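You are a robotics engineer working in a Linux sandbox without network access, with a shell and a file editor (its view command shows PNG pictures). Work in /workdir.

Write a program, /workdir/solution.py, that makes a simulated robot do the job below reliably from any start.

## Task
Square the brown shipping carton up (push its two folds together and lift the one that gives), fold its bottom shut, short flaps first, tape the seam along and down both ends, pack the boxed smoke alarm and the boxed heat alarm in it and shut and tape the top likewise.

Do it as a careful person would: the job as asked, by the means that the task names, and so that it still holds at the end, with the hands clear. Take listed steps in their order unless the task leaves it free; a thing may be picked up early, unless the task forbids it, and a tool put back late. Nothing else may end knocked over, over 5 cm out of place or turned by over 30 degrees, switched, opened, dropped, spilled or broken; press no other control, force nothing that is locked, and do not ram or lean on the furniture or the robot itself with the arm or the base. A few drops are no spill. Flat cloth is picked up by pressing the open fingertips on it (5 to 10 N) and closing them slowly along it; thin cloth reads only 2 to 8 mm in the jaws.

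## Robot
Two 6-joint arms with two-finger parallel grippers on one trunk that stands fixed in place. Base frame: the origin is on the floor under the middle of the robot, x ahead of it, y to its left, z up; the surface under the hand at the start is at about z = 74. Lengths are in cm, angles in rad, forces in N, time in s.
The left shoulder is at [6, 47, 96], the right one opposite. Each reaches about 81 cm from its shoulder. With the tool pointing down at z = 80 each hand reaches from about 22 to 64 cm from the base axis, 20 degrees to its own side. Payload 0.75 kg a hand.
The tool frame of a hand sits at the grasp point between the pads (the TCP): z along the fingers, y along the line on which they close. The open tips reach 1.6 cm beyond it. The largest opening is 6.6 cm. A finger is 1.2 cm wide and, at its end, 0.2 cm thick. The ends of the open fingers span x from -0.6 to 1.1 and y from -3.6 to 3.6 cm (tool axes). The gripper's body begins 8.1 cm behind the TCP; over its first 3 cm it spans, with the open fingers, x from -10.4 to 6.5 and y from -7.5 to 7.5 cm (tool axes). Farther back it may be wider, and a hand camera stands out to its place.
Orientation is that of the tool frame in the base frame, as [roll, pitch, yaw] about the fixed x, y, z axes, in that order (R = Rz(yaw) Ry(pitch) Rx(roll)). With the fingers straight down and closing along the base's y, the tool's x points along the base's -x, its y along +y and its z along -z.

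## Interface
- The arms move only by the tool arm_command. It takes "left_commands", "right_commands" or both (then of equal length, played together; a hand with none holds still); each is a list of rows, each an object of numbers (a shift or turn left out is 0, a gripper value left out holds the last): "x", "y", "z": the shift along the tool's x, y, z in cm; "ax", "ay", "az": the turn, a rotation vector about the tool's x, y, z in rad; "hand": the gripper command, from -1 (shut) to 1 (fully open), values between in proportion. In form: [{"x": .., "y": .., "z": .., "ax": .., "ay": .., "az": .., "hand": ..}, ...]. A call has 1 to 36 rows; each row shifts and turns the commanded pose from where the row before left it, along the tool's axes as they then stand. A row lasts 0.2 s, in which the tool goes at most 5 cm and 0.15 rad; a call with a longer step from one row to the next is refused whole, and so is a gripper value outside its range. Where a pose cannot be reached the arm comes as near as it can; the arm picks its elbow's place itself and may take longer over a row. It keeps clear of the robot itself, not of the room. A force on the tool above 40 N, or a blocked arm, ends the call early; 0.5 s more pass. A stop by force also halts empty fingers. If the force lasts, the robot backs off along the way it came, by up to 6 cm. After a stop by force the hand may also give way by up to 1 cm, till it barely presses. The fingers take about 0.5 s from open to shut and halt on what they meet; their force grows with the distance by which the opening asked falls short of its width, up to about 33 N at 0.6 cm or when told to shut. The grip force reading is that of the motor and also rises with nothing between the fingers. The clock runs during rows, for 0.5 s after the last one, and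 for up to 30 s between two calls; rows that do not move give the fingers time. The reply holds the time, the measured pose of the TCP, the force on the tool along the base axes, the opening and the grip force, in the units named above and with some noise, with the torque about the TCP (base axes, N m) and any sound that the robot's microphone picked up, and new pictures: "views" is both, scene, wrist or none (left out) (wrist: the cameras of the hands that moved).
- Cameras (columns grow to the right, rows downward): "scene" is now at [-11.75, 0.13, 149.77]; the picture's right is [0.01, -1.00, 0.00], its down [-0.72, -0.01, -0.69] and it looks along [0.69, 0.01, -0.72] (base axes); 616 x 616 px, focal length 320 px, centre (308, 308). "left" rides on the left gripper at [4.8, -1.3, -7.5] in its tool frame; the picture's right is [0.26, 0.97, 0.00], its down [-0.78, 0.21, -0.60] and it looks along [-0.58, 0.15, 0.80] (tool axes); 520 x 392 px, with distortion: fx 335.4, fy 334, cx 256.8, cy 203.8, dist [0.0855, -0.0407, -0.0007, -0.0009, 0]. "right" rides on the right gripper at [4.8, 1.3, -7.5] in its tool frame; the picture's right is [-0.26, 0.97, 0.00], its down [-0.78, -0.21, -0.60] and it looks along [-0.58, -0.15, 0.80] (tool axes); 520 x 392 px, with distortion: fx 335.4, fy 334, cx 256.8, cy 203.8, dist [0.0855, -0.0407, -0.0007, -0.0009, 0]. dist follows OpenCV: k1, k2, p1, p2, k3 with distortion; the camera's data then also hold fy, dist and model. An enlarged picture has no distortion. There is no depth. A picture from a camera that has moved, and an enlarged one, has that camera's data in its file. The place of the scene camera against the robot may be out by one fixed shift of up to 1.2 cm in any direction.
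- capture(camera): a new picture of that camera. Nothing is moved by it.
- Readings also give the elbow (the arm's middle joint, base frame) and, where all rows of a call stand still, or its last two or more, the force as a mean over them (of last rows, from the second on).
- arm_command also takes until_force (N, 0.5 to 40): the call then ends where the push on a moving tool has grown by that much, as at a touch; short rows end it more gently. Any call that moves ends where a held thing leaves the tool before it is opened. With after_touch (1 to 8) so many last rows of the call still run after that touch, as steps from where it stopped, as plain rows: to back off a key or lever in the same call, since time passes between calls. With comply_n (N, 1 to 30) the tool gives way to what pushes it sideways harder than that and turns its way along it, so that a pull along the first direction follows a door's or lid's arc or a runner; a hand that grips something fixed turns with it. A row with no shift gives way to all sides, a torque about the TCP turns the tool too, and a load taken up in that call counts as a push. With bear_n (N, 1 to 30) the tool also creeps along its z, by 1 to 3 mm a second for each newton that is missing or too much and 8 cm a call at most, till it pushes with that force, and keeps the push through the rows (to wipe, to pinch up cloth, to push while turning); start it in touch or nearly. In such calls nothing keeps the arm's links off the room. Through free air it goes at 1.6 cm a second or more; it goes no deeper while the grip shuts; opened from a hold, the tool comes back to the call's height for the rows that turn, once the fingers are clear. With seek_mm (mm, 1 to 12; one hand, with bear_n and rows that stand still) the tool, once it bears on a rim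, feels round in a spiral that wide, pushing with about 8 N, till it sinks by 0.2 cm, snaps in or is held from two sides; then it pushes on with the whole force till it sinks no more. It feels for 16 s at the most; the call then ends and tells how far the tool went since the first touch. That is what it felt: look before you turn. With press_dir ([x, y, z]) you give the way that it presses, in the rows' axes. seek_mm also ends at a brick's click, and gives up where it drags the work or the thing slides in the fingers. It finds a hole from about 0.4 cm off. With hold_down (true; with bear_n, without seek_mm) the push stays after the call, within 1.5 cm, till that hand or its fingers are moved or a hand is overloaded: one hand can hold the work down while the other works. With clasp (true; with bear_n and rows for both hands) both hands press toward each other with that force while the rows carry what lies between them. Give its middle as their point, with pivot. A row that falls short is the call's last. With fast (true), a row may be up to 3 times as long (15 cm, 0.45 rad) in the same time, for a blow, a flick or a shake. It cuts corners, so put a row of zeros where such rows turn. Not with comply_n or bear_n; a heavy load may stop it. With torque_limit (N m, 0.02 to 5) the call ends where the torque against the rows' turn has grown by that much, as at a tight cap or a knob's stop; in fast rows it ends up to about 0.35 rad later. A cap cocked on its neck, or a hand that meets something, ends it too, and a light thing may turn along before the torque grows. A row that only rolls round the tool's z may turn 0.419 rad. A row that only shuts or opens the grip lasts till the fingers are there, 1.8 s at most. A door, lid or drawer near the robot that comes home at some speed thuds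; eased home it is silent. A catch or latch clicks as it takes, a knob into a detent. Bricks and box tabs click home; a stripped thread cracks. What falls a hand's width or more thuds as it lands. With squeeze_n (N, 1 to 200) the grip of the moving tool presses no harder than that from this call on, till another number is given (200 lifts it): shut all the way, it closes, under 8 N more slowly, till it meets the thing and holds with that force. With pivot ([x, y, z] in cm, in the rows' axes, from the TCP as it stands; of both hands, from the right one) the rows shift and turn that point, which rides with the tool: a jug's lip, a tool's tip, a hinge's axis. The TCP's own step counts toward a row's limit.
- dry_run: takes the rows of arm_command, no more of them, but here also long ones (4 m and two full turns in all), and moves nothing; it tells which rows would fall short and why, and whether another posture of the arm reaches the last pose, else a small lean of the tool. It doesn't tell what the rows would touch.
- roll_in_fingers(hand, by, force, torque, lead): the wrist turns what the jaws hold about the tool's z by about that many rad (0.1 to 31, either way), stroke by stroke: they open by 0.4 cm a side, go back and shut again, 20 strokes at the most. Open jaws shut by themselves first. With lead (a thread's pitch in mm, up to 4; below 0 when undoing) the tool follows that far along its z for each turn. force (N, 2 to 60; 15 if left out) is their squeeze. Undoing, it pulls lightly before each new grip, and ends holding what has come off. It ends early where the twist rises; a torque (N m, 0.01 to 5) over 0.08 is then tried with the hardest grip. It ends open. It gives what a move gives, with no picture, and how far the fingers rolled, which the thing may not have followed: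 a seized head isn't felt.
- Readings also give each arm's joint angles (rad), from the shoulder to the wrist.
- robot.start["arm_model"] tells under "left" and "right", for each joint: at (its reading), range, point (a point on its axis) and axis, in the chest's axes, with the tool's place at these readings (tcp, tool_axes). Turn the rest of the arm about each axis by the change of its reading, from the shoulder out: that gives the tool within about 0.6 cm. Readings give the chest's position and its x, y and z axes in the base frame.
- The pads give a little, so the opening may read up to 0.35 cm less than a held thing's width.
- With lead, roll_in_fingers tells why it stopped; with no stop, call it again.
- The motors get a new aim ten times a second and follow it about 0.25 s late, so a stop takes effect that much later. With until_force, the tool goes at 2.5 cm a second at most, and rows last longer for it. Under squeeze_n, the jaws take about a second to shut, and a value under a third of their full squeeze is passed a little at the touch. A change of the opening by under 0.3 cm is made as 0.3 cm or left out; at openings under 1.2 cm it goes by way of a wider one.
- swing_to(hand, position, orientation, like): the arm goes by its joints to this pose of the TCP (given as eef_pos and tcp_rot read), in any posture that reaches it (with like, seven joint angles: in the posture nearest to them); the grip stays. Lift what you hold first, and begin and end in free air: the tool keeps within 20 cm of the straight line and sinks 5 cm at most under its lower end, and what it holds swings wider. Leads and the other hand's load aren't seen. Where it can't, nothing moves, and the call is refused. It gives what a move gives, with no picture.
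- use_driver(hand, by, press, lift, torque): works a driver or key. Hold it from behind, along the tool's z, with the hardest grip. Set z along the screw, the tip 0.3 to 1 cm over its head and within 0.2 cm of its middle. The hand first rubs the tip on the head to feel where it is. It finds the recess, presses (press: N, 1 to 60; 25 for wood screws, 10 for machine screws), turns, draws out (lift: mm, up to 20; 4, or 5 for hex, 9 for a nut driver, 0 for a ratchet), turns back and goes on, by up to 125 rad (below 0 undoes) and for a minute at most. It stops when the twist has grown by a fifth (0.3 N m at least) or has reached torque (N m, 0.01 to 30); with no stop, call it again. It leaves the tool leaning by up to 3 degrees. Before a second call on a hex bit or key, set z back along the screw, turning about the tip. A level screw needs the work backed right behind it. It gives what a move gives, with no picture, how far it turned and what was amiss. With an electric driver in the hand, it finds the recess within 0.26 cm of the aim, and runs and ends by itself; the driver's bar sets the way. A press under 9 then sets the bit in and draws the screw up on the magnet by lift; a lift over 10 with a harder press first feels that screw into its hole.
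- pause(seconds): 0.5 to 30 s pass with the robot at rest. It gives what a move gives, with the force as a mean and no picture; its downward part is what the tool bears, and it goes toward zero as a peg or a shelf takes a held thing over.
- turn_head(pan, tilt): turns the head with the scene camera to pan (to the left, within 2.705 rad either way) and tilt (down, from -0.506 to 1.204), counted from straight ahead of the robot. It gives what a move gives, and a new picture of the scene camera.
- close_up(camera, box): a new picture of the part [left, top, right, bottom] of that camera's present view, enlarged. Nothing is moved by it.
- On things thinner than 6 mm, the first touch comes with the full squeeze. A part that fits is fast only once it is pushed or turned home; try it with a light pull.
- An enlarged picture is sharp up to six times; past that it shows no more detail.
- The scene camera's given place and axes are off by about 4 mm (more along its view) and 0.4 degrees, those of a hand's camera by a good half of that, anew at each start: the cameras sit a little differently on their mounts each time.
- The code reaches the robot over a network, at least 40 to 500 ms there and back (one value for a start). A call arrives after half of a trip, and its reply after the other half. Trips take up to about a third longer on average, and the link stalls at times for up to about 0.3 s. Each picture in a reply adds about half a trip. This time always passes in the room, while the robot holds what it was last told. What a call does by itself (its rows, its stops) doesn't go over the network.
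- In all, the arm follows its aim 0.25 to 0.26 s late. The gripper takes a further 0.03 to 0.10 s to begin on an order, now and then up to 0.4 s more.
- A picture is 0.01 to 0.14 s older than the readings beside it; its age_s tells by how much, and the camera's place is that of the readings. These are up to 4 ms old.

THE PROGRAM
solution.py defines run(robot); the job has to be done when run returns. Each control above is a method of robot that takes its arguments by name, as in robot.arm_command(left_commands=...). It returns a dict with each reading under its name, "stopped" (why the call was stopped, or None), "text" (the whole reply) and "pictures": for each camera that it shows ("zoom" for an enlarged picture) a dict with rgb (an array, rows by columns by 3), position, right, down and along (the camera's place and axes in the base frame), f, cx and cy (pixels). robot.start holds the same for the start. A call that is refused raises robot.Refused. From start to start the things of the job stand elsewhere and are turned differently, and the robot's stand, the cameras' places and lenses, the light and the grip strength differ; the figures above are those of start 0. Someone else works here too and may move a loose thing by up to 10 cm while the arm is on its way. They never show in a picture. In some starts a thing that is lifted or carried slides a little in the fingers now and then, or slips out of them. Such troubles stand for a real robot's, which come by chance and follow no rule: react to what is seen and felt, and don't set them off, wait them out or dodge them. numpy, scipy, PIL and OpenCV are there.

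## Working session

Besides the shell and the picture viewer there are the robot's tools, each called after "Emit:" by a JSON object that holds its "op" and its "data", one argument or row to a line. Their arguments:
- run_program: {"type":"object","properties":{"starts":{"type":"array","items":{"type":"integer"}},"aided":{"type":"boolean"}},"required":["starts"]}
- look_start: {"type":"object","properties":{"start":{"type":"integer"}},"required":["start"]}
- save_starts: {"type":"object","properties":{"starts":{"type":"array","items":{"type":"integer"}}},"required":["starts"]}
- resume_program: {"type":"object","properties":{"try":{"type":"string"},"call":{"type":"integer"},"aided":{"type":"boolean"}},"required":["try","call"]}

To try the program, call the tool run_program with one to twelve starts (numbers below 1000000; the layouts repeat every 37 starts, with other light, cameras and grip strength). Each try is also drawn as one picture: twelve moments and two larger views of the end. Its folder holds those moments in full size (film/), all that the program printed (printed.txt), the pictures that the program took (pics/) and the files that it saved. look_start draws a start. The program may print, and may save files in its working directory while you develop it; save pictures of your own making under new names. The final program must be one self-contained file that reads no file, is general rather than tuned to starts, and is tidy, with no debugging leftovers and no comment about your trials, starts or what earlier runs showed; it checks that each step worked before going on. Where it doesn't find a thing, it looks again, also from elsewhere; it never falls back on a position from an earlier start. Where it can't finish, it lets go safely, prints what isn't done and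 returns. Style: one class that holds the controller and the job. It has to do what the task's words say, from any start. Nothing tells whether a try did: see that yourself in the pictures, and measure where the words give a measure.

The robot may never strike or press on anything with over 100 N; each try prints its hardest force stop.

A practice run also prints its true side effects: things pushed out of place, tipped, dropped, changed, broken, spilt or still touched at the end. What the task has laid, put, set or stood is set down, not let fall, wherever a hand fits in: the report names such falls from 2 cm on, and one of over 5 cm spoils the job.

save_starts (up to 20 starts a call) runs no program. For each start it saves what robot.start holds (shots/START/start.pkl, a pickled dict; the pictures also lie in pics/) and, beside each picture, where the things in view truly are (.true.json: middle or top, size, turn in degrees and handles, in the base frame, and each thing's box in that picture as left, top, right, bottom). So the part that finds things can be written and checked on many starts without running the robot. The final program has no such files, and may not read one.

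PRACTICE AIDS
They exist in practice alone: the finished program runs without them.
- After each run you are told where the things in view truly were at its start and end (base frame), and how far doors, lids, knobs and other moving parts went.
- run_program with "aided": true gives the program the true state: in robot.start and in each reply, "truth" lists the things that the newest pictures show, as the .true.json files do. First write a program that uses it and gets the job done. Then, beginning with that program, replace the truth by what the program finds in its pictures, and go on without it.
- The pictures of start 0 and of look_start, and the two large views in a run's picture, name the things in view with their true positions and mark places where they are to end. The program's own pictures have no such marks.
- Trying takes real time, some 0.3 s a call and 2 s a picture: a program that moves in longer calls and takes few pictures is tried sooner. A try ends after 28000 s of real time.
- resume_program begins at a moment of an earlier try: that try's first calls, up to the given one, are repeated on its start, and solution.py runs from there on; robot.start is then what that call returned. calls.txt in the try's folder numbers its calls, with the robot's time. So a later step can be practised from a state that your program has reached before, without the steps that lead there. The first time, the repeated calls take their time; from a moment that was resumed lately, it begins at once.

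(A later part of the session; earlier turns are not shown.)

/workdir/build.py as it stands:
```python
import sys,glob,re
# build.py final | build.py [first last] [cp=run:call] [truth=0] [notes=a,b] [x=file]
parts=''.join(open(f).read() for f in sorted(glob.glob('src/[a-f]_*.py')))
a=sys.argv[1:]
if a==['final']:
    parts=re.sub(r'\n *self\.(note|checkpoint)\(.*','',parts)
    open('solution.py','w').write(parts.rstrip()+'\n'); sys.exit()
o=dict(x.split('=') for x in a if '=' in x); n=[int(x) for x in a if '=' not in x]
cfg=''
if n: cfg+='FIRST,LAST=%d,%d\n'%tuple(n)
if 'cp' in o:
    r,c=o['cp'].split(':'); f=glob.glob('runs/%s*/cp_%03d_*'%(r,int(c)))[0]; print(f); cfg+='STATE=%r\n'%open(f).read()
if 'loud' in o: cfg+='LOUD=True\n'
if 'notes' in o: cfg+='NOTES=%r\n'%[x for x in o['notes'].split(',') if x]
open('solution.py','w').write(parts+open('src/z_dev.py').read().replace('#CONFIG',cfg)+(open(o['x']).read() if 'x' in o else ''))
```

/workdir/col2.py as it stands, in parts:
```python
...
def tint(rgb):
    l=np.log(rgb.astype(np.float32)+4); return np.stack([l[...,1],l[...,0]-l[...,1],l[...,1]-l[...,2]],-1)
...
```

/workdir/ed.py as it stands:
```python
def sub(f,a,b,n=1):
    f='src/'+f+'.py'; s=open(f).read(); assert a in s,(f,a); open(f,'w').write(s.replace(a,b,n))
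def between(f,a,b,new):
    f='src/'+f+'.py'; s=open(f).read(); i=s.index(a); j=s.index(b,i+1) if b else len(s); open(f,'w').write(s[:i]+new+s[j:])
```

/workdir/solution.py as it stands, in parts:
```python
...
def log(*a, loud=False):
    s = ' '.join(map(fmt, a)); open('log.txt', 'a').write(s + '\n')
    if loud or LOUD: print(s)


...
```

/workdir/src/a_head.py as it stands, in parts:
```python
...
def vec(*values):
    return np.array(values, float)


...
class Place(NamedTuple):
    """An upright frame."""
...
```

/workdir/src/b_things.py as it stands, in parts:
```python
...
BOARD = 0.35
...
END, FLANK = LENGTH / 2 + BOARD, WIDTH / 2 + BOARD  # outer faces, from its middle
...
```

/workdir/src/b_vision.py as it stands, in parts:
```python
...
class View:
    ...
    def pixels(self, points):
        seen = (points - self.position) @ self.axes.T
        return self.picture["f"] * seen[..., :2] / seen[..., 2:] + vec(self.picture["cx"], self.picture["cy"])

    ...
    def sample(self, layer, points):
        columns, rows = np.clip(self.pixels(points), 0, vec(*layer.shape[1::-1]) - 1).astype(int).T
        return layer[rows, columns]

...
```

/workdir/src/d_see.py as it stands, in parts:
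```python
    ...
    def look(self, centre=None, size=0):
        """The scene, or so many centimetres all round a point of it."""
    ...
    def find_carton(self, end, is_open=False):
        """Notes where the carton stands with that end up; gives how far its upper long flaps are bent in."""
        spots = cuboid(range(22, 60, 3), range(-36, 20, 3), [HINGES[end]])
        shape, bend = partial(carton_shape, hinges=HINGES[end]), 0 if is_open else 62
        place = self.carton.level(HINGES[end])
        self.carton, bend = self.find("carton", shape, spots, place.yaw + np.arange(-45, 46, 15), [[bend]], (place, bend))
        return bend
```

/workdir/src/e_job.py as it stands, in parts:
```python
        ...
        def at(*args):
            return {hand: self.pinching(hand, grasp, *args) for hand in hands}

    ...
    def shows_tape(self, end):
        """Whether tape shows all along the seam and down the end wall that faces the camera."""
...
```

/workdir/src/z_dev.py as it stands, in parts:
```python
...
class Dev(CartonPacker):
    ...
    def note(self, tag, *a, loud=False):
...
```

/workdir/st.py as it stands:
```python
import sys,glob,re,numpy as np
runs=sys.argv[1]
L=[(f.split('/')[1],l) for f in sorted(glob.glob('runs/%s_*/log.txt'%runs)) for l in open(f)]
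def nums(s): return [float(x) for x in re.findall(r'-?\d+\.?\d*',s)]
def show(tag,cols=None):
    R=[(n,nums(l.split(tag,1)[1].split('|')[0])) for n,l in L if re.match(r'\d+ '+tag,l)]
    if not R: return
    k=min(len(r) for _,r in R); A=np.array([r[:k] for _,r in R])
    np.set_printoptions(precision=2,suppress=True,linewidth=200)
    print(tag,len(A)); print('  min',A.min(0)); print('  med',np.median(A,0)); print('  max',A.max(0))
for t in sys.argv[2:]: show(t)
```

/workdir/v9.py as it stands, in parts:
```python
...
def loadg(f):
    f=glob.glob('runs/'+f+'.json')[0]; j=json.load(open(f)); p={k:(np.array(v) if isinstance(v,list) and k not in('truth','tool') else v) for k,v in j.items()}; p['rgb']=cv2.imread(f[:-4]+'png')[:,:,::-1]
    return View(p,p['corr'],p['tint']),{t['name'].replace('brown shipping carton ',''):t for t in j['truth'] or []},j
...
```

View /workdir/m.png

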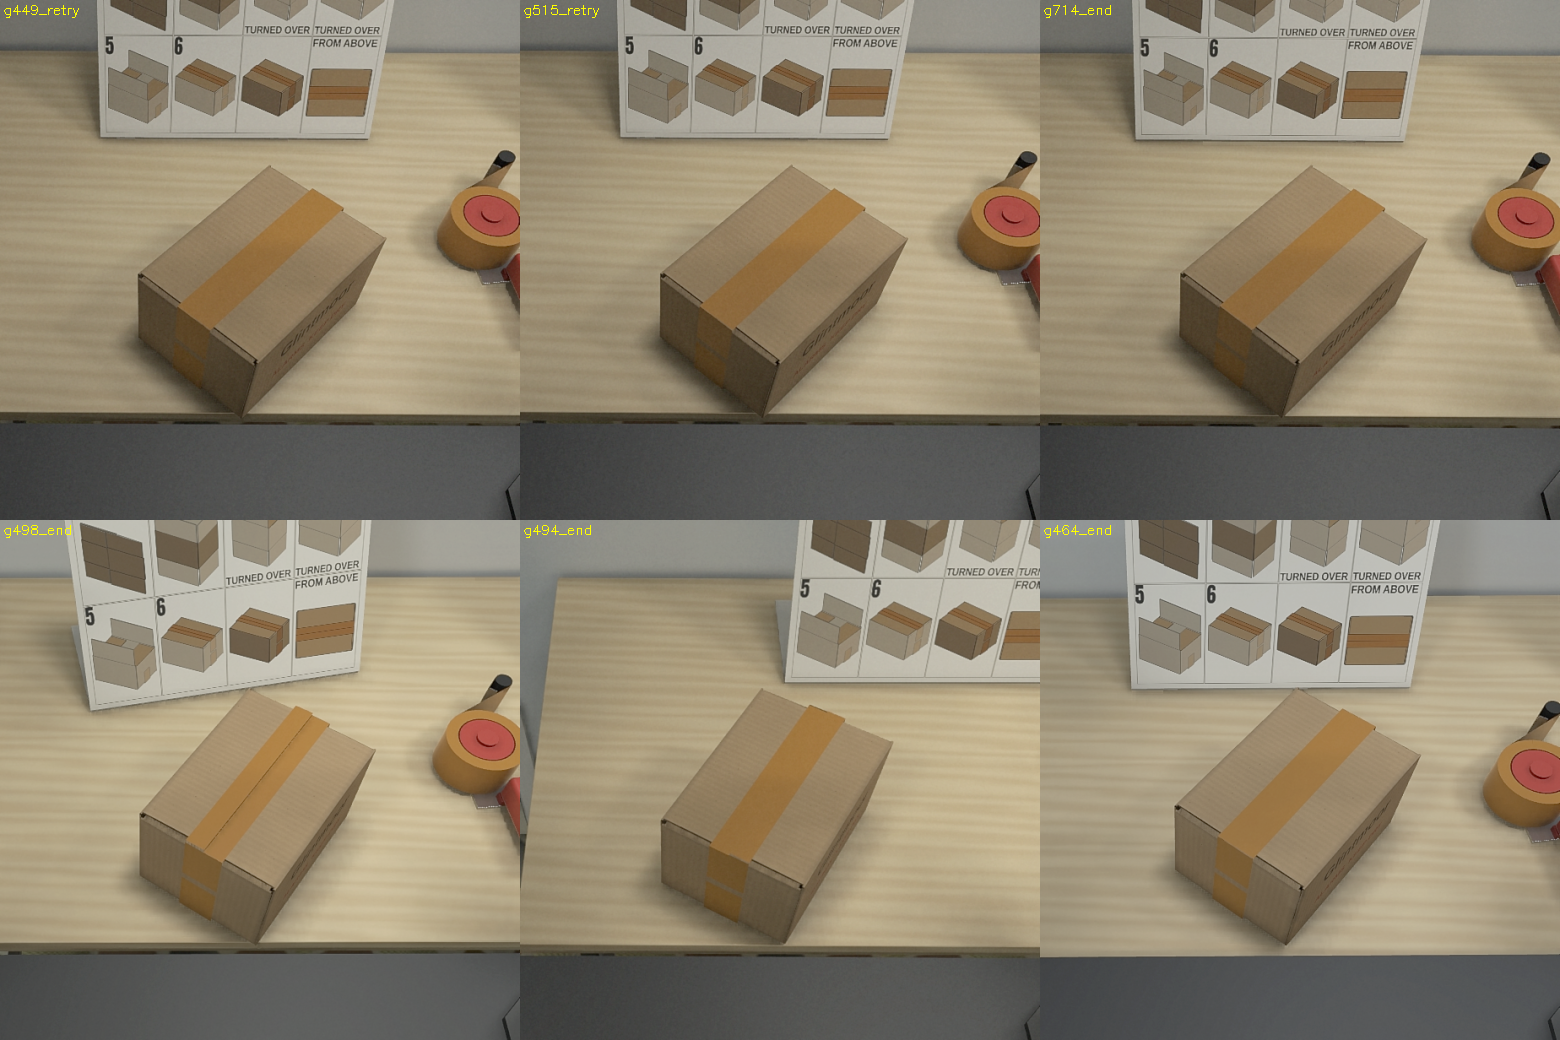

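```bash
cd /workdir && cat src/b_vision.py; sed -n 1,40p v9.py
```

```text
# ---------------------------------------------------------------------------- seeing
# A shape is a function of the camera's place in the thing's own frame. It gives, for each
# colour, the convex solids of that colour as sets of points.

def cuboid(xs, ys, zs):
    return np.array(list(product(xs, ys, zs)), float)


SHUT_FINGERS = np.vstack([cuboid((-0.35, 0.35), (-0.1, 0.1), [1.6]), cuboid((-1.5, 1.5), (-1.35, 1.35), [-1.5])])

BOX_SPOTS = np.vstack([cuboid(range(-14, 18, 2), range(-24, 24, 2), [DECK]),
                       cuboid(range(20, 72, 2), range(-44, 42, 2), [TABLE])])
GUN_SPOTS = cuboid(range(20, 64, 2), range(-80, -20, 2), [TABLE])

HAND_VIEW = [0, 0, 520, 392]  # all of a hand camera's picture
SEEN_TIP = vec(0, 0, 1.25)  # where a picture shows them to end
CAMERA_PLAY = vec(0.8, 0.8, 0.8, 0.006, 0.006, 0.006)  # how far the camera may be off (cm, rad) ...
JOINT_PLAY = np.radians([0.5, 0.3, 0.4, 2, 2, 2])  # ... and the joints
# Where the fingertips are shown: x, distance to either side, z, lean and forward lean.
POSTURES = ((28, 30, 102, 0, 10), (26, 14, 94, 0, 25), (34, 12, 96, 0, 15), (36, 6, 92, 45, -5),
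            (38, 8, 94, 50, -15), (26, 6, 98, 60, 20), (26, 26, 102, 60, 25), (38, 28, 92, 40, 35),
            (36, 30, 94, 35, -20), (26, 30, 102, 25, -10))


def box_shape(colour, band):
    x, y, z = BOX / vec(2, 2, 1)

    def shape(eye):
        sides = [cuboid([end], (-y, y), (0, z)) for end in (-x, x) if eye[0] / end > 1]
        return {colour: [cuboid((-x, x), (-y, y), (z - band, z))] + sides}
    return shape


def fallen_box_shape(colour):
    """A box on one of its broad faces, its top toward y."""
    x, z, y = BOX / vec(2, 1, 2)

    def shape(eye):
        sides = [cuboid([end], (-y, y), (0, z)) for end in (-x, x) if eye[0] / end > 1]
        sides += [cuboid((-x, x), [end], (0, z)) for end in (-y, y) if eye[1] / end > 1]
        return {colour: [cuboid((-x, x), (y - BAND, y), [z])] + sides, "white": [cuboid((-x, x), (-y, y - BAND), [z])]}
    return shape


def cylinder(x, y, radius, zs):
    return np.array([(x + radius * cos(a), y + radius * sin(a), z) for z in zs for a in range(0, 360, 15)])


def gun_shape(eye):
    handle = np.array([(x, -1.69 + 1.2 * cos(a), 2.9 + 1.8 * sin(a)) for x in (-15.35, -2.2) for a in range(0, 360, 30)])
    roll, roller = cylinder(3.8, 0.92, 5.35, (0.55, 5.35)), cylinder(*GUN_ROLLER[:2], 1.1, (0.55, 5.35))
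    if abs(unit(eye)[2]) < 0.3:  # edge on
        return {"handle": [handle], "tape": [np.vstack([roll, roller])]}
    return {"handle": [handle], "roll": [roll]}


def flipped_gun_shape(eye):
    """The gun upside down, with its side plate over the roll."""
    shape = {colour: [solid * vec(1, -1, -1) + 2 * GUN_MIDDLE for solid in solids] for colour, solids in gun_shape(UP).items()}
    return {**shape, "white": [np.array([(14, 5, 5.7), (6.2, -2.4, 5.7), (-3.5, -1.8, 5.7), (-3.5, 3.6, 5.7)])]}


def tube_shape(eye, angle):
    """The carton lying on a long wall, its short walls at that angle; flat, it has its middle at the origin."""
    angle = np.clip(angle, 0, 135)
    wall, out = WIDTH * vec(cos(angle), sin(angle)), BOARD * vec(-sin(angle), cos(angle))
    left, right, lift = vec(0, BOARD), vec(LENGTH, BOARD), vec(0, BOARD)
    section = [left - lift, right - lift, right - out, right + wall - out,
               right + wall + lift, left + wall + lift, left + wall + out, left + out]
    return {"card": [np.array([(x, FLAT / 2 - across, z) for across, z in section for x in (-TUBE / 2, TUBE / 2)])]}


def carton_shape(eye, bend, hinges):
    """The standing carton, its upper long flaps bent inward by that angle."""
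    bend = np.clip(bend, -25, 90)
    rim = FLANK - FLAP * sin(bend)
    return {"card": [np.vstack([cuboid((-FLANK, FLANK), (-END, END), (TABLE - hinges, 1.2 * BOARD)),
                                cuboid((-rim, rim), (BOARD - END, END - BOARD), [BOARD + FLAP * cos(bend)])])]}


def tints(rgb):
    """Brightness, redness and yellowness of each pixel; shadows change only the first."""
    red, green, blue = cv2.split(np.log(cv2.GaussianBlur(rgb.astype(np.float32), (0, 0), 0.9) + 4))
    return np.dstack([np.maximum(red, blue), red - green, green - blue])


class View:
    """A picture from a camera whose place and axes are put right by `correction`."""

    def __init__(self, picture, correction, table_tint=np.zeros(3)):
        self.picture, self.tint = picture, tints(picture["rgb"]) - table_tint.astype(np.float32)
        self.correct(correction)
        light, red, yellow = cv2.split(self.tint)
        grey = np.clip(-5 * (red + yellow + 0.1), 0, 1) * (red > -0.35)
        doubt = 1 - grey * np.clip(0.1 - light, 0.6, 0.9)  # grey may be the robot, in front of the thing
        deck = self.mask([cuboid((0, DECK_EDGE), (-70, 70), [DECK])], 0, light.shape[::-1])
        glare = np.where(yellow < -0.12, np.interp(light, [-1.2, -0.3, 0.2], [-1, 0, 0.2]), -1)

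        def evidence(excess):
            excess = np.clip(excess, -1, 1)
            return np.where(excess < 0, excess * doubt, excess)

        is_red, is_tape = (red - 0.6 * yellow - 0.3) / 0.15, np.minimum(yellow - 0.22, red - 0.15) / 0.06
        is_card = np.minimum((red + 0.6 * yellow - 0.06) / 0.03, -is_red)
        self.evidence = {"card": np.where(deck, -0.1, evidence(is_card)),
                         "red": np.maximum(evidence(is_red), glare),
                         "blue": np.maximum(evidence((-red - 0.38) / 0.1), glare),
                         "white": np.minimum(2 * grey - 1, np.clip(5 * (light + 0.6), -1, 1)),
                         "handle": evidence(is_red),
                         "tape": evidence(is_tape),
                         "roll": evidence(np.maximum(is_red, is_tape)),
                         "dark": np.clip(np.minimum(-5 * (light + 0.95), 8 * (red + 0.4)), -1, 1)}

    def correct(self, correction):
        self.position = self.picture["position"] + correction[:3]
        self.axes = turn(correction[3:]) @ np.array([self.picture[axis] for axis in ("right", "down", "along")])

    def pixels(self, points):
        seen = (points - self.position) @ self.axes.T
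        return self.picture["f"] * seen[..., :2] / seen[..., 2:] + vec(self.picture["cx"], self.picture["cy"])

    def scale(self, point):
        """Pixels to the centimetre at that point."""
        return self.picture["f"] / ((point - self.position) @ self.axes[2])

    def sample(self, layer, points):
        columns, rows = np.clip(self.pixels(points), 0, vec(*layer.shape[1::-1]) - 1).astype(int).T
        return layer[rows, columns]

    def mask(self, solids, corner, size):
        mask = np.zeros(size[::-1], np.uint8)
        for solid in solids:
            pixels = np.clip(self.pixels(solid) - corner - 0.5, -1e4, 1e4)
            outline = cv2.convexHull(np.round(16 * pixels).astype(np.int32))
            cv2.fillConvexPoly(mask, outline, 1, shift=4)
        return mask

    def cover(self, shape, place, *form):
        """The evidence within a shape's outline, roughly in square centimetres and as a share of it."""
        total, area, rot = 0.0, 1.0, place.rot
        for colour, solids in shape(place.local(self.position), *form).items():
            layer, solids = self.evidence[colour], [place.origin + solid @ rot.T for solid in solids]
            pixels = self.pixels(np.vstack(solids))
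            low = np.clip(pixels.min(axis=0).astype(int) - 1, 0, np.array(layer.shape[::-1]) - 1)
            high = np.clip(pixels.max(axis=0).astype(int) + 2, low + 1, layer.shape[::-1])
            mask = self.mask(solids, low, high - low)
            total += float((layer[low[1]:high[1], low[0]:high[0]] * mask).sum())
            area += cv2.countNonZero(mask)
        return total * ((self.position[2] - TABLE) / self.picture["f"]) ** 2, total / area

    def climb(self, shape, posed, count):
        """The values near zero at which `posed` puts the shape over the most evidence."""
        values = np.zeros(count)
        for size in (2, -0.6, 0.3):
            simplex = values + size * np.eye(count + 1, count, -1)
            values = minimize(lambda values: -self.cover(shape, *posed(values))[0], values, method="Nelder-Mead",
                              options={"initial_simplex": simplex, "xatol": 0.03, "fatol": 0.3}).x
        return values

    def fit(self, shape, guess, *form):
        """The best place near the guess and the best form, and their share of evidence."""
        def posed(values):
            return (Place(guess.at(*values[:2], 0), guess.yaw + 4 * values[2]), *(form + 4 * values[3:]))

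        best = posed(self.climb(shape, posed, 3 + len(form)))
        return (*best, self.cover(shape, *best)[1])

    def fit_grasp(self, shape, pose, grasp):
        """How a thing sits between pads that close along its y, and the share of evidence."""
        def slid(values):
            return Aim(grasp.pos + vec(values[0], 0, values[1]), ry(3 * values[2]) @ grasp.rot)

        best = slid(self.climb(shape, lambda values: [Frame.held(pose, slid(values))], 3))
        return best, self.cover(shape, Frame.held(pose, best))[1]

    def search(self, shape, spots, yaws, forms):
        """The likeliest place and form of a shape whose first solid is over one of the spots."""
        guesses = []
        for form in forms:
            colour, solids = next(iter(shape(UP, *form).items()))
            middle = solids[0].mean(axis=0)
            layer = cv2.dilate(self.evidence[colour], np.ones((5, 5)))
            guesses += [(Place(spot - rz(yaw) @ (middle * vec(1, 1, 0)), yaw), *form) for yaw in yaws
                        for spot in spots[self.sample(layer, spots + middle[2] * UP) > 0.5]]
        guesses = sorted(guesses, key=lambda guess: -self.cover(shape, *guess)[0])[:5]
        fits = [self.fit(shape, *guess)[:-1] for guess in guesses]
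        return max(fits, key=lambda fit: self.cover(shape, *fit)[0], default=None)

    def fingertips(self, pose):
        """The pixel at which the tips of a hand's shut fingers are seen, and how clearly."""
        tip = pose.pos + pose.rot @ TIP
        radius, reach = (int(size * self.scale(tip)) for size in (1.6, 3.5))
        corner = self.pixels(tip).astype(int) - radius
        disc = cv2.circle(np.zeros((2 * radius + 1,) * 2, np.float32), (radius, radius), radius, 1, -1)
        fingers = self.mask([pose.pos + SHUT_FINGERS @ pose.rot.T], corner, disc.shape)
        template = disc * (fingers - fingers[disc > 0].mean()).astype(np.float32)
        window = cv2.getRectSubPix(self.evidence["dark"], (2 * (radius + reach) + 1,) * 2,
                                   tuple(map(float, corner + radius)))
        _, match, _, found = cv2.minMaxLoc(cv2.matchTemplate(window, template, cv2.TM_CCORR))
        return self.pixels(tip) + found - reach, match / np.abs(template).sum()
exec(open('vt.py').read().split("if __name__")[0])
def loadg(f):
    f=glob.glob('runs/'+f+'.json')[0]; j=json.load(open(f)); p={k:(np.array(v) if isinstance(v,list) and k not in('truth','tool') else v) for k,v in j.items()}; p['rgb']=cv2.imread(f[:-4]+'png')[:,:,::-1]
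    return View(p,p['corr'],p['tint']),{t['name'].replace('brown shipping carton ',''):t for t in j['truth'] or []},j
ims=[]
for i in range(4):
    v,T,j=loadg('078*/g*show%d'%i); pose=Aim(*map(np.array,j['tool']))
    g,share=v.fit_grasp(gun_shape,pose,GUN_GRASP._replace(rot=ry(-GUN_SAG)@GUN_GRASP.rot))
    F=Frame.held(pose,g); t=T['red tape gun']
    print(g.pos,np.degrees(rotvec(g.rot@GUN_GRASP.rot.T)),share,'centre err',F.origin+F.rot@GUN_MIDDLE-t['centre'],'tilt',np.degrees(np.arccos(F.rot[2,2])),t['tilt'],'roller',g.rot.T@(GUN_ROLLER-g.pos))
    ims.append(draw(v,gun_shape,F))
sheet(ims,4,420)
```

```bash
cd /workdir && cat > v20.py <<'EOF'
exec(open('v9.py').read().split('ims=[]')[0])
import re
np.set_printoptions(precision=2,suppress=True,linewidth=200)
rows=[]
for f in sorted(glob.glob('runs/12[138]_*/log.txt')):
    L=open(f).read().split('\n'); d=f.split('/')[1]
    for i,l in enumerate(L):
        m=re.match(r'(\d+) seen carton \((\S+) (\S+) (\S+)\|(\S+)\)',l)
        if not m: continue
        nxt=L[i+1] if i+1<len(L) else ''
        taped=' taped' in nxt
        if not taped and not re.match(r'\d+ still \(\S+ \S+ \S+\|(4|5)\d\)',nxt): continue
        if not taped and any(' taped' in x or ' roll ' in x for x in L[max(0,i-70):i]): continue
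        try: v,T,j=loadg('%s/g%03d_carton'%(d,int(m[1])))
        except Exception as e: continue
        P=Place(np.array(j['place'][:3]),j['place'][3])
        strip=[(y,1.5*BOARD) for y in range(-11,12)]+[(END,z) for z in (-1.5,-3,-4.5)]
        def row(layer,xs): return np.array([np.median(v.sample(layer,np.array([P.at(x,y,z) for x in xs]))) for y,z in strip])
        c=v.tint[...,1]+v.tint[...,2]
        mid,side=row(c,(-1,0,1)),row(c,(-7,-6,-5,5,6,7))
        dlt=mid-side
        rows.append((taped,d,int(m[1]),dlt[:23].min(),dlt[:23].max(),dlt[23:].min(),dlt[23:].max()))
for t in (True,False):
    R=[r for r in rows if r[0]==t]; A=np.array([r[3:] for r in R]); print(t,len(R),A.min(0),np.median(A,0),A.max(0))
    for r in sorted(R,key=lambda r:min(r[3],r[5]) if t else -r[6])[:5]: print('   ',r[1:3],np.array(r[3:]))
EOF
python3 v20.py
```

```text
True 70 [0.45 0.65 0.02 0.36] [0.57 0.68 0.53 0.57] [0.61 0.76 0.7  0.77]
    ('128_start55', 447) [0.55 0.7  0.02 0.43]
    ('128_start55', 645) [0.45 0.68 0.04 0.36]
    ('128_start55', 579) [0.51 0.69 0.05 0.37]
    ('128_start55', 710) [0.53 0.69 0.07 0.44]
    ('128_start55', 513) [0.54 0.69 0.11 0.37]
False 87 [-1.59  0.01 -0.05 -0.  ] [-0.05  0.02 -0.    0.01] [-0.01  1.01  0.02  0.04]
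    ('121_start44', 403) [-0.33  0.34 -0.    0.04]
    ('121_start44', 191) [-0.04  0.02  0.01  0.04]
    ('121_start48', 438) [-1.18  0.82  0.01  0.04]
    ('121_start38', 403) [-0.39  0.02  0.    0.04]
    ('123_start51', 190) [-0.08  0.03 -0.    0.04]
```

```bash
cd /workdir && grep -E '^(447|513|579) ' runs/128_start55/log.txt | cut -c1-150; cat > v21.py <<'EOF'
exec(open('v9.py').read().split('ims=[]')[0])
np.set_printoptions(precision=2,suppress=True,linewidth=200)
ims=[]
for g in ('128_start55/g447_carton','128_start55/g645_carton'):
    v,T,j=loadg(g); P=Place(np.array(j['place'][:3]),j['place'][3])
    im=np.ascontiguousarray(v.picture['rgb'][:,:,::-1]); im=cv2.convertScaleAbs(im,alpha=1.6)
    for z in (0.5,-1.5,-3,-4.5):
        for x in (-6,-1,0,1,6): cv2.circle(im,tuple(v.pixels(P.at(x,END,z)).astype(int).tolist()),2,(255,0,0),-1)
    c=v.pixels(P.at(0,END,-4)).astype(int); ims.append(cv2.resize(im[c[1]-110:c[1]+110,c[0]-110:c[0]+110],(660,660)))
    print(np.array([v.sample(v.tint[...,1]+v.tint[...,2],np.array([P.at(x,END,z) for x in (-6,-1,0,1,6)])) for z in np.arange(-1,-7,-0.5)]))
cv2.imwrite('m.png',np.hstack(ims))
EOF
python3 v21.py
```

```text
447 seen carton (37.0 -13.6 86.4|47) 0.94 84.79  ERR -0.92 0.18 0.4 | (38.0 -13.8 80.5|47) wall - B - - - 90 T 90 90 90 90
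513 seen carton (36.9 -13.7 86.4|47) 0.92 82.59  ERR -1.15 0.29 0.4 | (38.0 -14.0 80.5|47) wall - B - - - 90 T 90 90 90 90
579 seen carton (37.1 -14.1 86.4|47) 0.93 85.03  ERR -1.02 0.14 0.7 | (38.2 -14.2 80.5|47) wall - B - - - 90 T 90 90 90 90
[[0.27 0.7  0.66 0.72 0.34]
 [0.23 0.72 0.67 0.76 0.35]
 [0.3  0.74 0.63 0.66 0.32]
 [0.3  0.71 0.68 0.7  0.29]
 [0.33 0.67 0.75 0.66 0.32]
 [0.3  0.67 0.69 0.7  0.3 ]
 [0.34 0.63 0.67 0.57 0.35]
 [0.31 0.34 0.34 0.37 0.33]
 [0.28 0.4  0.51 0.46 0.35]
 [0.33 0.8  0.81 0.85 0.34]
 [0.32 0.79 0.81 0.83 0.33]
 [0.33 0.81 0.86 0.94 0.39]]
[[0.25 0.63 0.67 0.65 0.3 ]
 [0.32 0.62 0.67 0.67 0.33]
 [0.25 0.64 0.68 0.66 0.32]
 [0.3  0.63 0.65 0.68 0.33]
 [0.27 0.63 0.67 0.69 0.32]
 [0.31 0.68 0.67 0.62 0.3 ]
 [0.3  0.51 0.46 0.54 0.34]
 [0.32 0.36 0.38 0.38 0.37]
 [0.28 0.59 0.6  0.7  0.36]
 [0.36 0.87 0.87 0.85 0.39]
 [0.34 0.87 0.77 0.95 0.33]
 [0.32 0.81 0.8  0.81 0.42]]
```

View /workdir/m.png

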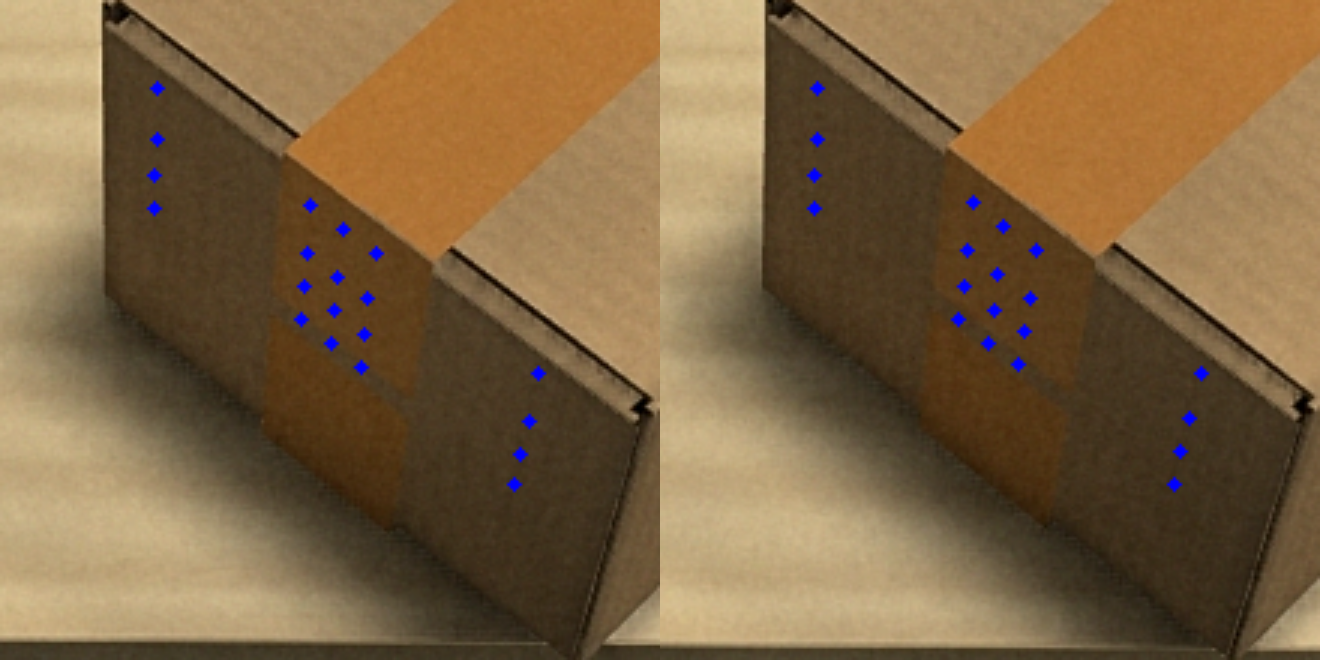

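```bash
cd /workdir && cat > p1.py <<'EOF'
import sys; sys.path.insert(0,'/workdir')
from ed import *
between('e_job','    def shows_tape(self, end):','    # ------------------------------------------------------------------------ the job','''    def shows_tape(self, end):
        """Whether tape, more orange than the board beside it, shows all along the seam and down the near end wall."""
        def orange(lanes, y, z):
            return np.median(view.sample(view.tint, np.array([self.carton.at(x, y, z) for x in lanes])) @ vec(0, 1, 1))

        self.find_carton(end)
        view = self.look(self.carton.origin, 18)
        strip = [(y, 1.5 * BOARD) for y in np.arange(-11, 11.1, 0.5)] + [(END, z) for z in np.arange(-1, -5.1, -0.5)]
        contrast = [orange((-1, 0, 1), *spot) - orange((-7, -6, -5, 5, 6, 7), *spot) for spot in strip]
        self.note("taped", sliding_window_view(contrast, 3).max(axis=1).min())
        return sliding_window_view(contrast, 3).max(axis=1).min() > 0.18

''')
EOF
cat ed.py; python3 p1.py; sed -n 1,30p src/a_head.py; grep -n -A8 'def shows_tape' src/e_job.py | head -5; grep -n -B3 -A3 'the job$' src/e_job.py
```

```text
def sub(f,a,b,n=1):
    f='src/'+f+'.py'; s=open(f).read(); assert a in s,(f,a); open(f,'w').write(s.replace(a,b,n))
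def between(f,a,b,new):
    f='src/'+f+'.py'; s=open(f).read(); i=s.index(a); j=s.index(b,i+1) if b else len(s); open(f,'w').write(s[:i]+new+s[j:])
"""Erects a flat shipping carton, tapes its bottom, packs two boxed alarms and tapes its top.

Lengths are in cm, forces in N and angles in degrees, except for joint angles (rad).
A carton's frame has y along the seam, z up, and its origin in the middle of the
opening that faces up, level with the hinges of the short flaps.
"""
import re
from contextlib import suppress
from functools import partial
from itertools import cycle, product, takewhile
from typing import NamedTuple, Optional

import cv2
import numpy as np
from scipy.optimize import least_squares, minimize
from scipy.spatial.transform import Rotation

SIDE = {"left": 1, "right": -1}
OTHER = {"left": "right", "right": "left"}
UP = np.array([0.0, 0.0, 1.0])
DOWN = np.diag([-1.0, 1.0, -1.0])  # fingers down, closing along y


class Trouble(Exception):
    """A step of the job did not work."""


def vec(*values):
    return np.array(values, float)

760:    def shows_tape(self, end):
761-        """Whether tape, more orange than the board beside it, shows all along the seam and down the near end wall."""
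762-        def orange(lanes, y, z):
763-            return np.median(view.sample(view.tint, np.array([self.carton.at(x, y, z) for x in lanes])) @ vec(0, 1, 1))
764-
769-        self.note("taped", sliding_window_view(contrast, 3).max(axis=1).min())
770-        return sliding_window_view(contrast, 3).max(axis=1).min() > 0.18
771-
772:    # ------------------------------------------------------------------------ the job
773-
774-    def get_ready(self):
775-        for hand in SIDE:
```

```bash
cd /workdir && python3 - <<'EOF'
import sys; sys.path.insert(0,'/workdir')
from ed import *
sub('a_head','import numpy as np\n','import numpy as np\nfrom numpy.lib.stride_tricks import sliding_window_view\n')
s=open('v20.py').read()
s=s.replace("strip=[(y,1.5*BOARD) for y in range(-11,12)]+[(END,z) for z in (-1.5,-3,-4.5)]","strip=[(y,1.5*BOARD) for y in np.arange(-11,11.1,0.5)]+[(END,z) for z in np.arange(-1,-5.1,-0.5)]")
s=s.replace("dlt=mid-side","dlt=np.lib.stride_tricks.sliding_window_view(mid-side,3).max(axis=1)").replace('23','45')
s=s.replace("runs/12[138]_*","runs/1[12][1368]_*")
open('v20.py','w').write(s)
EOF
python3 v20.py; grep -B14 -A12 'retry' runs/128_start67/log.txt | cut -c1-140; grep -B16 'retry' runs/128_start62/log.txt | cut -c1-140
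```

```text
True 94 [0.45 0.65 0.22 0.37] [0.59 0.69 0.55 0.6 ] [0.64 0.99 0.73 0.86]
    ('128_start55', 710) [0.55 0.69 0.22 0.44]
    ('128_start55', 645) [0.45 0.69 0.28 0.37]
    ('128_start55', 579) [0.51 0.69 0.29 0.39]
    ('128_start55', 513) [0.54 0.69 0.31 0.48]
    ('128_start55', 447) [0.55 0.7  0.31 0.44]
False 101 [-0.77  0.01 -0.02  0.  ] [-0.04  0.03  0.    0.02] [-0.01  1.15  0.03  0.08]
    ('116_start36', 495) [-0.07  0.03  0.01  0.08]
    ('121_start44', 403) [-0.25  0.36  0.01  0.04]
    ('123_start52', 388) [-0.45  0.51  0.    0.04]
    ('121_start44', 191) [-0.04  0.04  0.01  0.04]
    ('123_start57', 402) [-0.32  0.59  0.01  0.04]
29 seen smoke alarm (32.6 5.8 74.0|35) 0.68  ERR -0.25 0.45 -0.1
31 seen heat alarm (43.1 9.2 74.0|93) 0.78  ERR -0.42 0.43 1.9
33 q arrival 0.13 [ 0.02 -0.09 -0.09]  
34 q wrist [-0.41 -0.27  0.  ] 1.74 0.90  
35 q arrival 0.36 [ 0.15  0.1  -0.31]  
37 q arrival 0.11 [-0.03 -0.1   0.05]  
41 q arrival 0.32 [-0.26  0.11  0.13]  
49 seen smoke alarm (-6.1 -3.2 83.3|89) 0.86  ERR -0.25 0.05 0.1
51 seen heat alarm (43.1 9.2 74.0|93) 0.81  ERR -0.44 0.44 1.7
53 q arrival 0.31 [-0.19 -0.17 -0.17]  
57 q wrist [-0.34 -0.15  0.  ] 1.02 0.90  
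58 q arrival 0.44 [-0.18  0.17 -0.36]  
61 q arrival 0.18 [0.11 0.08 0.13]  
66 q arrival 2.00 [ 0.19 -0.16  1.98]  
67 retry park_boxes the left hand ran into something  |  [ 38.1 -13.5  74.9] [ 34.6 -33.7  75.2] wall 2 B 0 - 0 0 T - - - 0
75 q arrival 1.87 [ 0.33 -0.57  1.75]  
83 fallen heat alarm (53.5 9.1 74.0|89) -0.10 0.80  
87 seen smoke alarm (-6.1 -3.2 83.3|89) 0.86  ERR -0.25 0.04 0.1
89 seen heat alarm (43.3 8.6 74.0|93) 0.80  ERR -0.46 0.38 2.1
91 q arrival 0.36 [-0.21 -0.25 -0.14]  
95 q wrist [-0.34 -0.18  0.  ] 0.54 0.88  
96 q arrival 0.32 [ 0.16 -0.08  0.26]  
98 q arrival 0.15 [-0.1  -0.02 -0.11]  
103 q arrival 0.10 [ 0.05 -0.05  0.07]  
109 seen smoke alarm (-6.1 -3.2 83.3|89) 0.87  ERR -0.25 0.04 0.1
111 seen heat alarm (6.9 -3.0 83.3|87) 0.66  ERR -0.12 0.14 0.5
== 111 t=228 2 squaring the carton up
83 q down [75.75  0.15  1.67  6.  ] [75.82  0.22  5.22  4.3 ]  
84 q down [75.71  0.3   0.79  7.4 ] [75.72  0.32  8.53 10.4 ]  
85 q down [75.69  0.48  3.31 10.2 ] [75.71  0.31  8.23  9.8 ]  
90 seen carton (37.4 -13.3 74.0|1) 0.94 -0.73  ERR 0.20 0.29 2.0 |  wall - B - - - 0 T - - - 0
92 q arrival 0.38 [-0.21  0.09 -0.3 ]  
92 q arrival 0.29 [-0.18  0.17 -0.16]  
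96 still (37.4 -13.3 74.0|1) (37.4 -13.3 74.0|1) 664.81 664.81 0.93  
97 q down [75.03  0.2   0.53  4.4 ] [74.91  0.08  4.11  3.9 ]  
98 q down [74.84  0.21  0.68  4.2 ] [74.67  0.04  2.93  3.9 ]  
99 q down [74.66  0.23  3.06  3.8 ] [74.42 -0.01  3.6   5.4 ]  
100 q down [74.53  0.3   4.21  4.6 ] [74.37  0.14  8.19  6.5 ]  
101 q down [74.44  0.41  6.58  7.6 ] [74.38  0.15  8.37  7.7 ]  
102 q approach 0.07  
104 q pushed 0.71 0.11 0.73 1.22  
106 swung [  0.08 -32.17  14.74]  
109 seen carton (37.3 -13.9 74.0|3) 0.92 -5.74  ERR 0.21 0.19 1.2 |  [36.7 -2.1 74.9] [ 37.4 -22.6  75.2] wall 2 B 0 - 0 0 T 0 - 0 0
110 retry square_up the carton did not open  |  [36.7 -2.1 74.9] [ 37.4 -22.6  75.2] wall 2 B 0 - 0 0 T 0 - 0 0
```

```bash
cd /workdir && python3 - <<'EOF'
import sys; sys.path.insert(0,'/workdir')
from ed import *
sub('e_job','''        self.note("taped", sliding_window_view(contrast, 3).max(axis=1).min())
        return sliding_window_view(contrast, 3).max(axis=1).min() > 0.18
''','''        self.note("taped", sliding_window_view(contrast, 4).max(axis=1).min())
        return sliding_window_view(contrast, 4).max(axis=1).min() > 0.17
''')
EOF
sed -n 24,220p src/a_head.py; python3 build.py final; python3 -m py_compile solution.py && wc solution.py && awk 'length>120' solution.py | wc -l
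```

```text
class Trouble(Exception):
    """A step of the job did not work."""


def vec(*values):
    return np.array(values, float)


def unit(v):
    return v / np.linalg.norm(v)


def turn(rotvec):
    return Rotation.from_rotvec(rotvec).as_matrix()


def rotvec(rot):
    return Rotation.from_matrix(rot).as_rotvec()


def rx(angle):
    return turn([np.radians(angle), 0, 0])


def ry(angle):
    return turn([0, np.radians(angle), 0])


def rz(angle):
    return turn([0, 0, np.radians(angle)])


def sin(angle):
    return np.sin(np.radians(angle))


def cos(angle):
    return np.cos(np.radians(angle))


def wrap(angle, period=360):
    return (angle + period / 2) % period - period / 2


class Place(NamedTuple):
    """An upright frame."""
    origin: np.ndarray
    yaw: float

    @property
    def rot(self):
        return rz(self.yaw)

    def at(self, x, y, z):
        return self.origin + self.rot @ vec(x, y, z)

    def local(self, point):
        return (point - self.origin) @ self.rot

    def raised(self, height):
        return Place(self.origin + height * UP, self.yaw)

    def level(self, z):
        return self.raised(z - self.origin[2])

    def toward(self, other, share):
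        return Place(self.origin + share * (other.origin - self.origin),
                     self.yaw + share * (other.yaw - self.yaw))

    def distance(self, other):
        return np.linalg.norm((other.origin - self.origin)[:2])


class Frame(NamedTuple):
    """The frame of a thing that need not be upright."""
    origin: np.ndarray
    rot: np.ndarray

    @classmethod
    def held(cls, pose, grasp):
        """From the pose of the tool, and from its pose in the thing's frame."""
        rot = pose.rot @ grasp.rot.T
        return cls(pose.pos - rot @ grasp.pos, rot)

    def local(self, point):
        return (point - self.origin) @ self.rot


# ---------------------------------------------------------------------------- the arms

SHOULDER = {"left": vec(6, 47, 96), "right": vec(6, -47, 96)}
JOINT_SIGN = {"left": vec(-1, 1, 1, -1, 1, -1), "right": np.ones(6)}
JOINT_LOW = vec(-3.054, -1.815, 0.035, -3.054, 0.1, -3.054)  # the wrist bends one way only
JOINT_HIGH = vec(3.054, 1.221, 3.106, 3.054, 2.199, 3.054)
UPPER_ARM, FOREARM, HAND = vec(5.96, 0, 30), 30.0, 19.98
STIFFNESS = vec(74, 270, 280, 74, 160, 11)  # N m / rad
FRICTION = vec(2.8, 0.6, 7.1, 3.8, 4.5, 2.6) / 1000  # rad by which a moving joint trails
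SHOULDER_FRICTION = 0.029  # more of it, per metre that the hand reaches out
SAG = 9.2  # weight of the hand that the controller does not make up for
OPEN = 6.6


def forward(hand, q):
    """TCP position, tool axes and Jacobian (m, rad) at the joint angles q."""
    upper = turn([0, 0, q[0]]) @ turn([0, q[1], 0])
    lower = upper @ turn([0, q[2], 0])
    rolled = lower @ turn([0, 0, q[3]])
    rot = rolled @ turn([0, q[4], 0]) @ turn([0, 0, q[5]])
    elbow = SHOULDER[hand] + upper @ UPPER_ARM
    wrist = elbow + FOREARM * lower[:, 2]
    tcp = wrist + HAND * rot[:, 2]
    axes = np.array([UP, upper[:, 1], upper[:, 1], lower[:, 2], rolled[:, 1], rot[:, 2]])
    pivots = np.array([SHOULDER[hand]] * 2 + [elbow] + [wrist] * 3)
    return tcp, rot, np.vstack([np.cross(axes, tcp - pivots).T / 100, axes.T])


def inverse(hand, pos, rot):
    """Joint angles for a pose; out of reach, the arm is stretched toward it."""
    wrist = pos - HAND * rot[:, 2] - SHOULDER[hand]
    upper, offset = np.linalg.norm(UPPER_ARM), np.arctan2(UPPER_ARM[0], UPPER_ARM[2])
    bend = np.arccos(np.clip((wrist @ wrist - upper ** 2 - FOREARM ** 2) / (2 * upper * FOREARM), -1, 1))
    waist = np.arctan2(wrist[1], wrist[0])
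    shoulder = (np.arctan2(np.hypot(*wrist[:2]), wrist[2]) - offset
                - np.arctan2(FOREARM * np.sin(bend), upper + FOREARM * np.cos(bend)))
    rest = (turn([0, 0, waist]) @ turn([0, shoulder + bend + offset, 0])).T @ rot
    return vec(waist, shoulder, bend + offset, np.arctan2(rest[1, 2], rest[0, 2]),
               np.arccos(np.clip(rest[2, 2], -1, 1)), np.arctan2(rest[2, 1], -rest[2, 0]))


class Aim(NamedTuple):
    """A pose of the TCP, the opening, and the force and torque (N m) to exert there."""
    pos: np.ndarray
    rot: np.ndarray
    jaw: Optional[float] = None
    wrench: np.ndarray = np.zeros(6)

    @classmethod
    def touching(cls, point, rot, tip, jaw=None, force=(0, 0, 0)):
        """Puts the tool's point `tip` at `point` and pushes there with `force`."""
        lever = rot @ tip
        return cls(point - lever, rot, jaw, np.r_[force, np.cross(lever, force) / 100])

    def shifted(self, shift):
        return self._replace(pos=self.pos + shift)

    def slack(self):
        return self._replace(wrench=np.zeros(6))

    def toward(self, other, share):
        return Aim(self.pos + share * (other.pos - self.pos),
                   self.rot @ turn(share * rotvec(self.rot.T @ other.rot)), other.jaw,
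                   self.wrench + share * (other.wrench - self.wrench))

    def steps_to(self, other, shift, angle):
        """How many rows it takes to the other aim, with the push changing gently, too."""
        return max(1, int(np.ceil(max(np.linalg.norm(other.pos - self.pos) / shift,
                                      np.linalg.norm(rotvec(self.rot.T @ other.rot)) / angle,
                                      np.linalg.norm((other.wrench - self.wrench)[:3]) / 4))))


def offset_pose(hand, pose, offset):
    """Where the tool is if the joints stand that far from those of the pose."""
    return Aim(*forward(hand, inverse(hand, pose.pos, pose.rot) + offset)[:2])


def joint_margin(hand, aims):
    """How far (rad) the arm keeps from its limits and from being stretched along these aims."""
    q = np.array([inverse(hand, aim.pos, aim.rot) for aim in aims])
    if len(q) > 1 and np.abs(np.diff(q, axis=0)).max() > np.pi:
        return -1.0
    return min((q - JOINT_LOW).min(), (JOINT_HIGH - q).min(), q[:, 2].min() - 0.3)


def hand_outline(jaw):
    """Points on the outside of the gripper, in its tool frame."""
    points = []
    for share in np.linspace(0, 1, 5):
        half, thick, z = 0.6 + 2.3 * share, 0.2 + 2.5 * share, 1.6 - 6.2 * share
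        points += [(x * half, y * (jaw / 2 + t), z) for x in (-1, 1) for y in (-1, 1) for t in (0, thick)]
    for xs, ys, zs in (((-2, 2), (-7.5, -4, 0, 4, 7.5), (-7.3, -9.8)), ((2, 6.3), (-2.5, 2.5), (-6.8, -9)),
                       ((-11.5, -8, -4), (-2.7, 2.7), (-9.7, -13.8)), ((-4, 3), (-3.5, 3.5), (-16, -23))):
        points += [(x, y, z) for x in xs for y in ys for z in zs]
    return np.array(points, float)


def leaning(hand, lean, roll=0, forward_lean=0):
    """Tool axes that lean toward the hand's own side; at roll 0 they close along x, camera below."""
    side = SIDE[hand]
    return ry(forward_lean) @ rx(-side * lean) @ rz(-side * (90 + roll)) @ DOWN


HOME = {hand: Aim(vec(30, side * 40, 112), leaning(hand, 20, -60)) for hand, side in SIDE.items()}
 1664  9911 83881 solution.py
15
```

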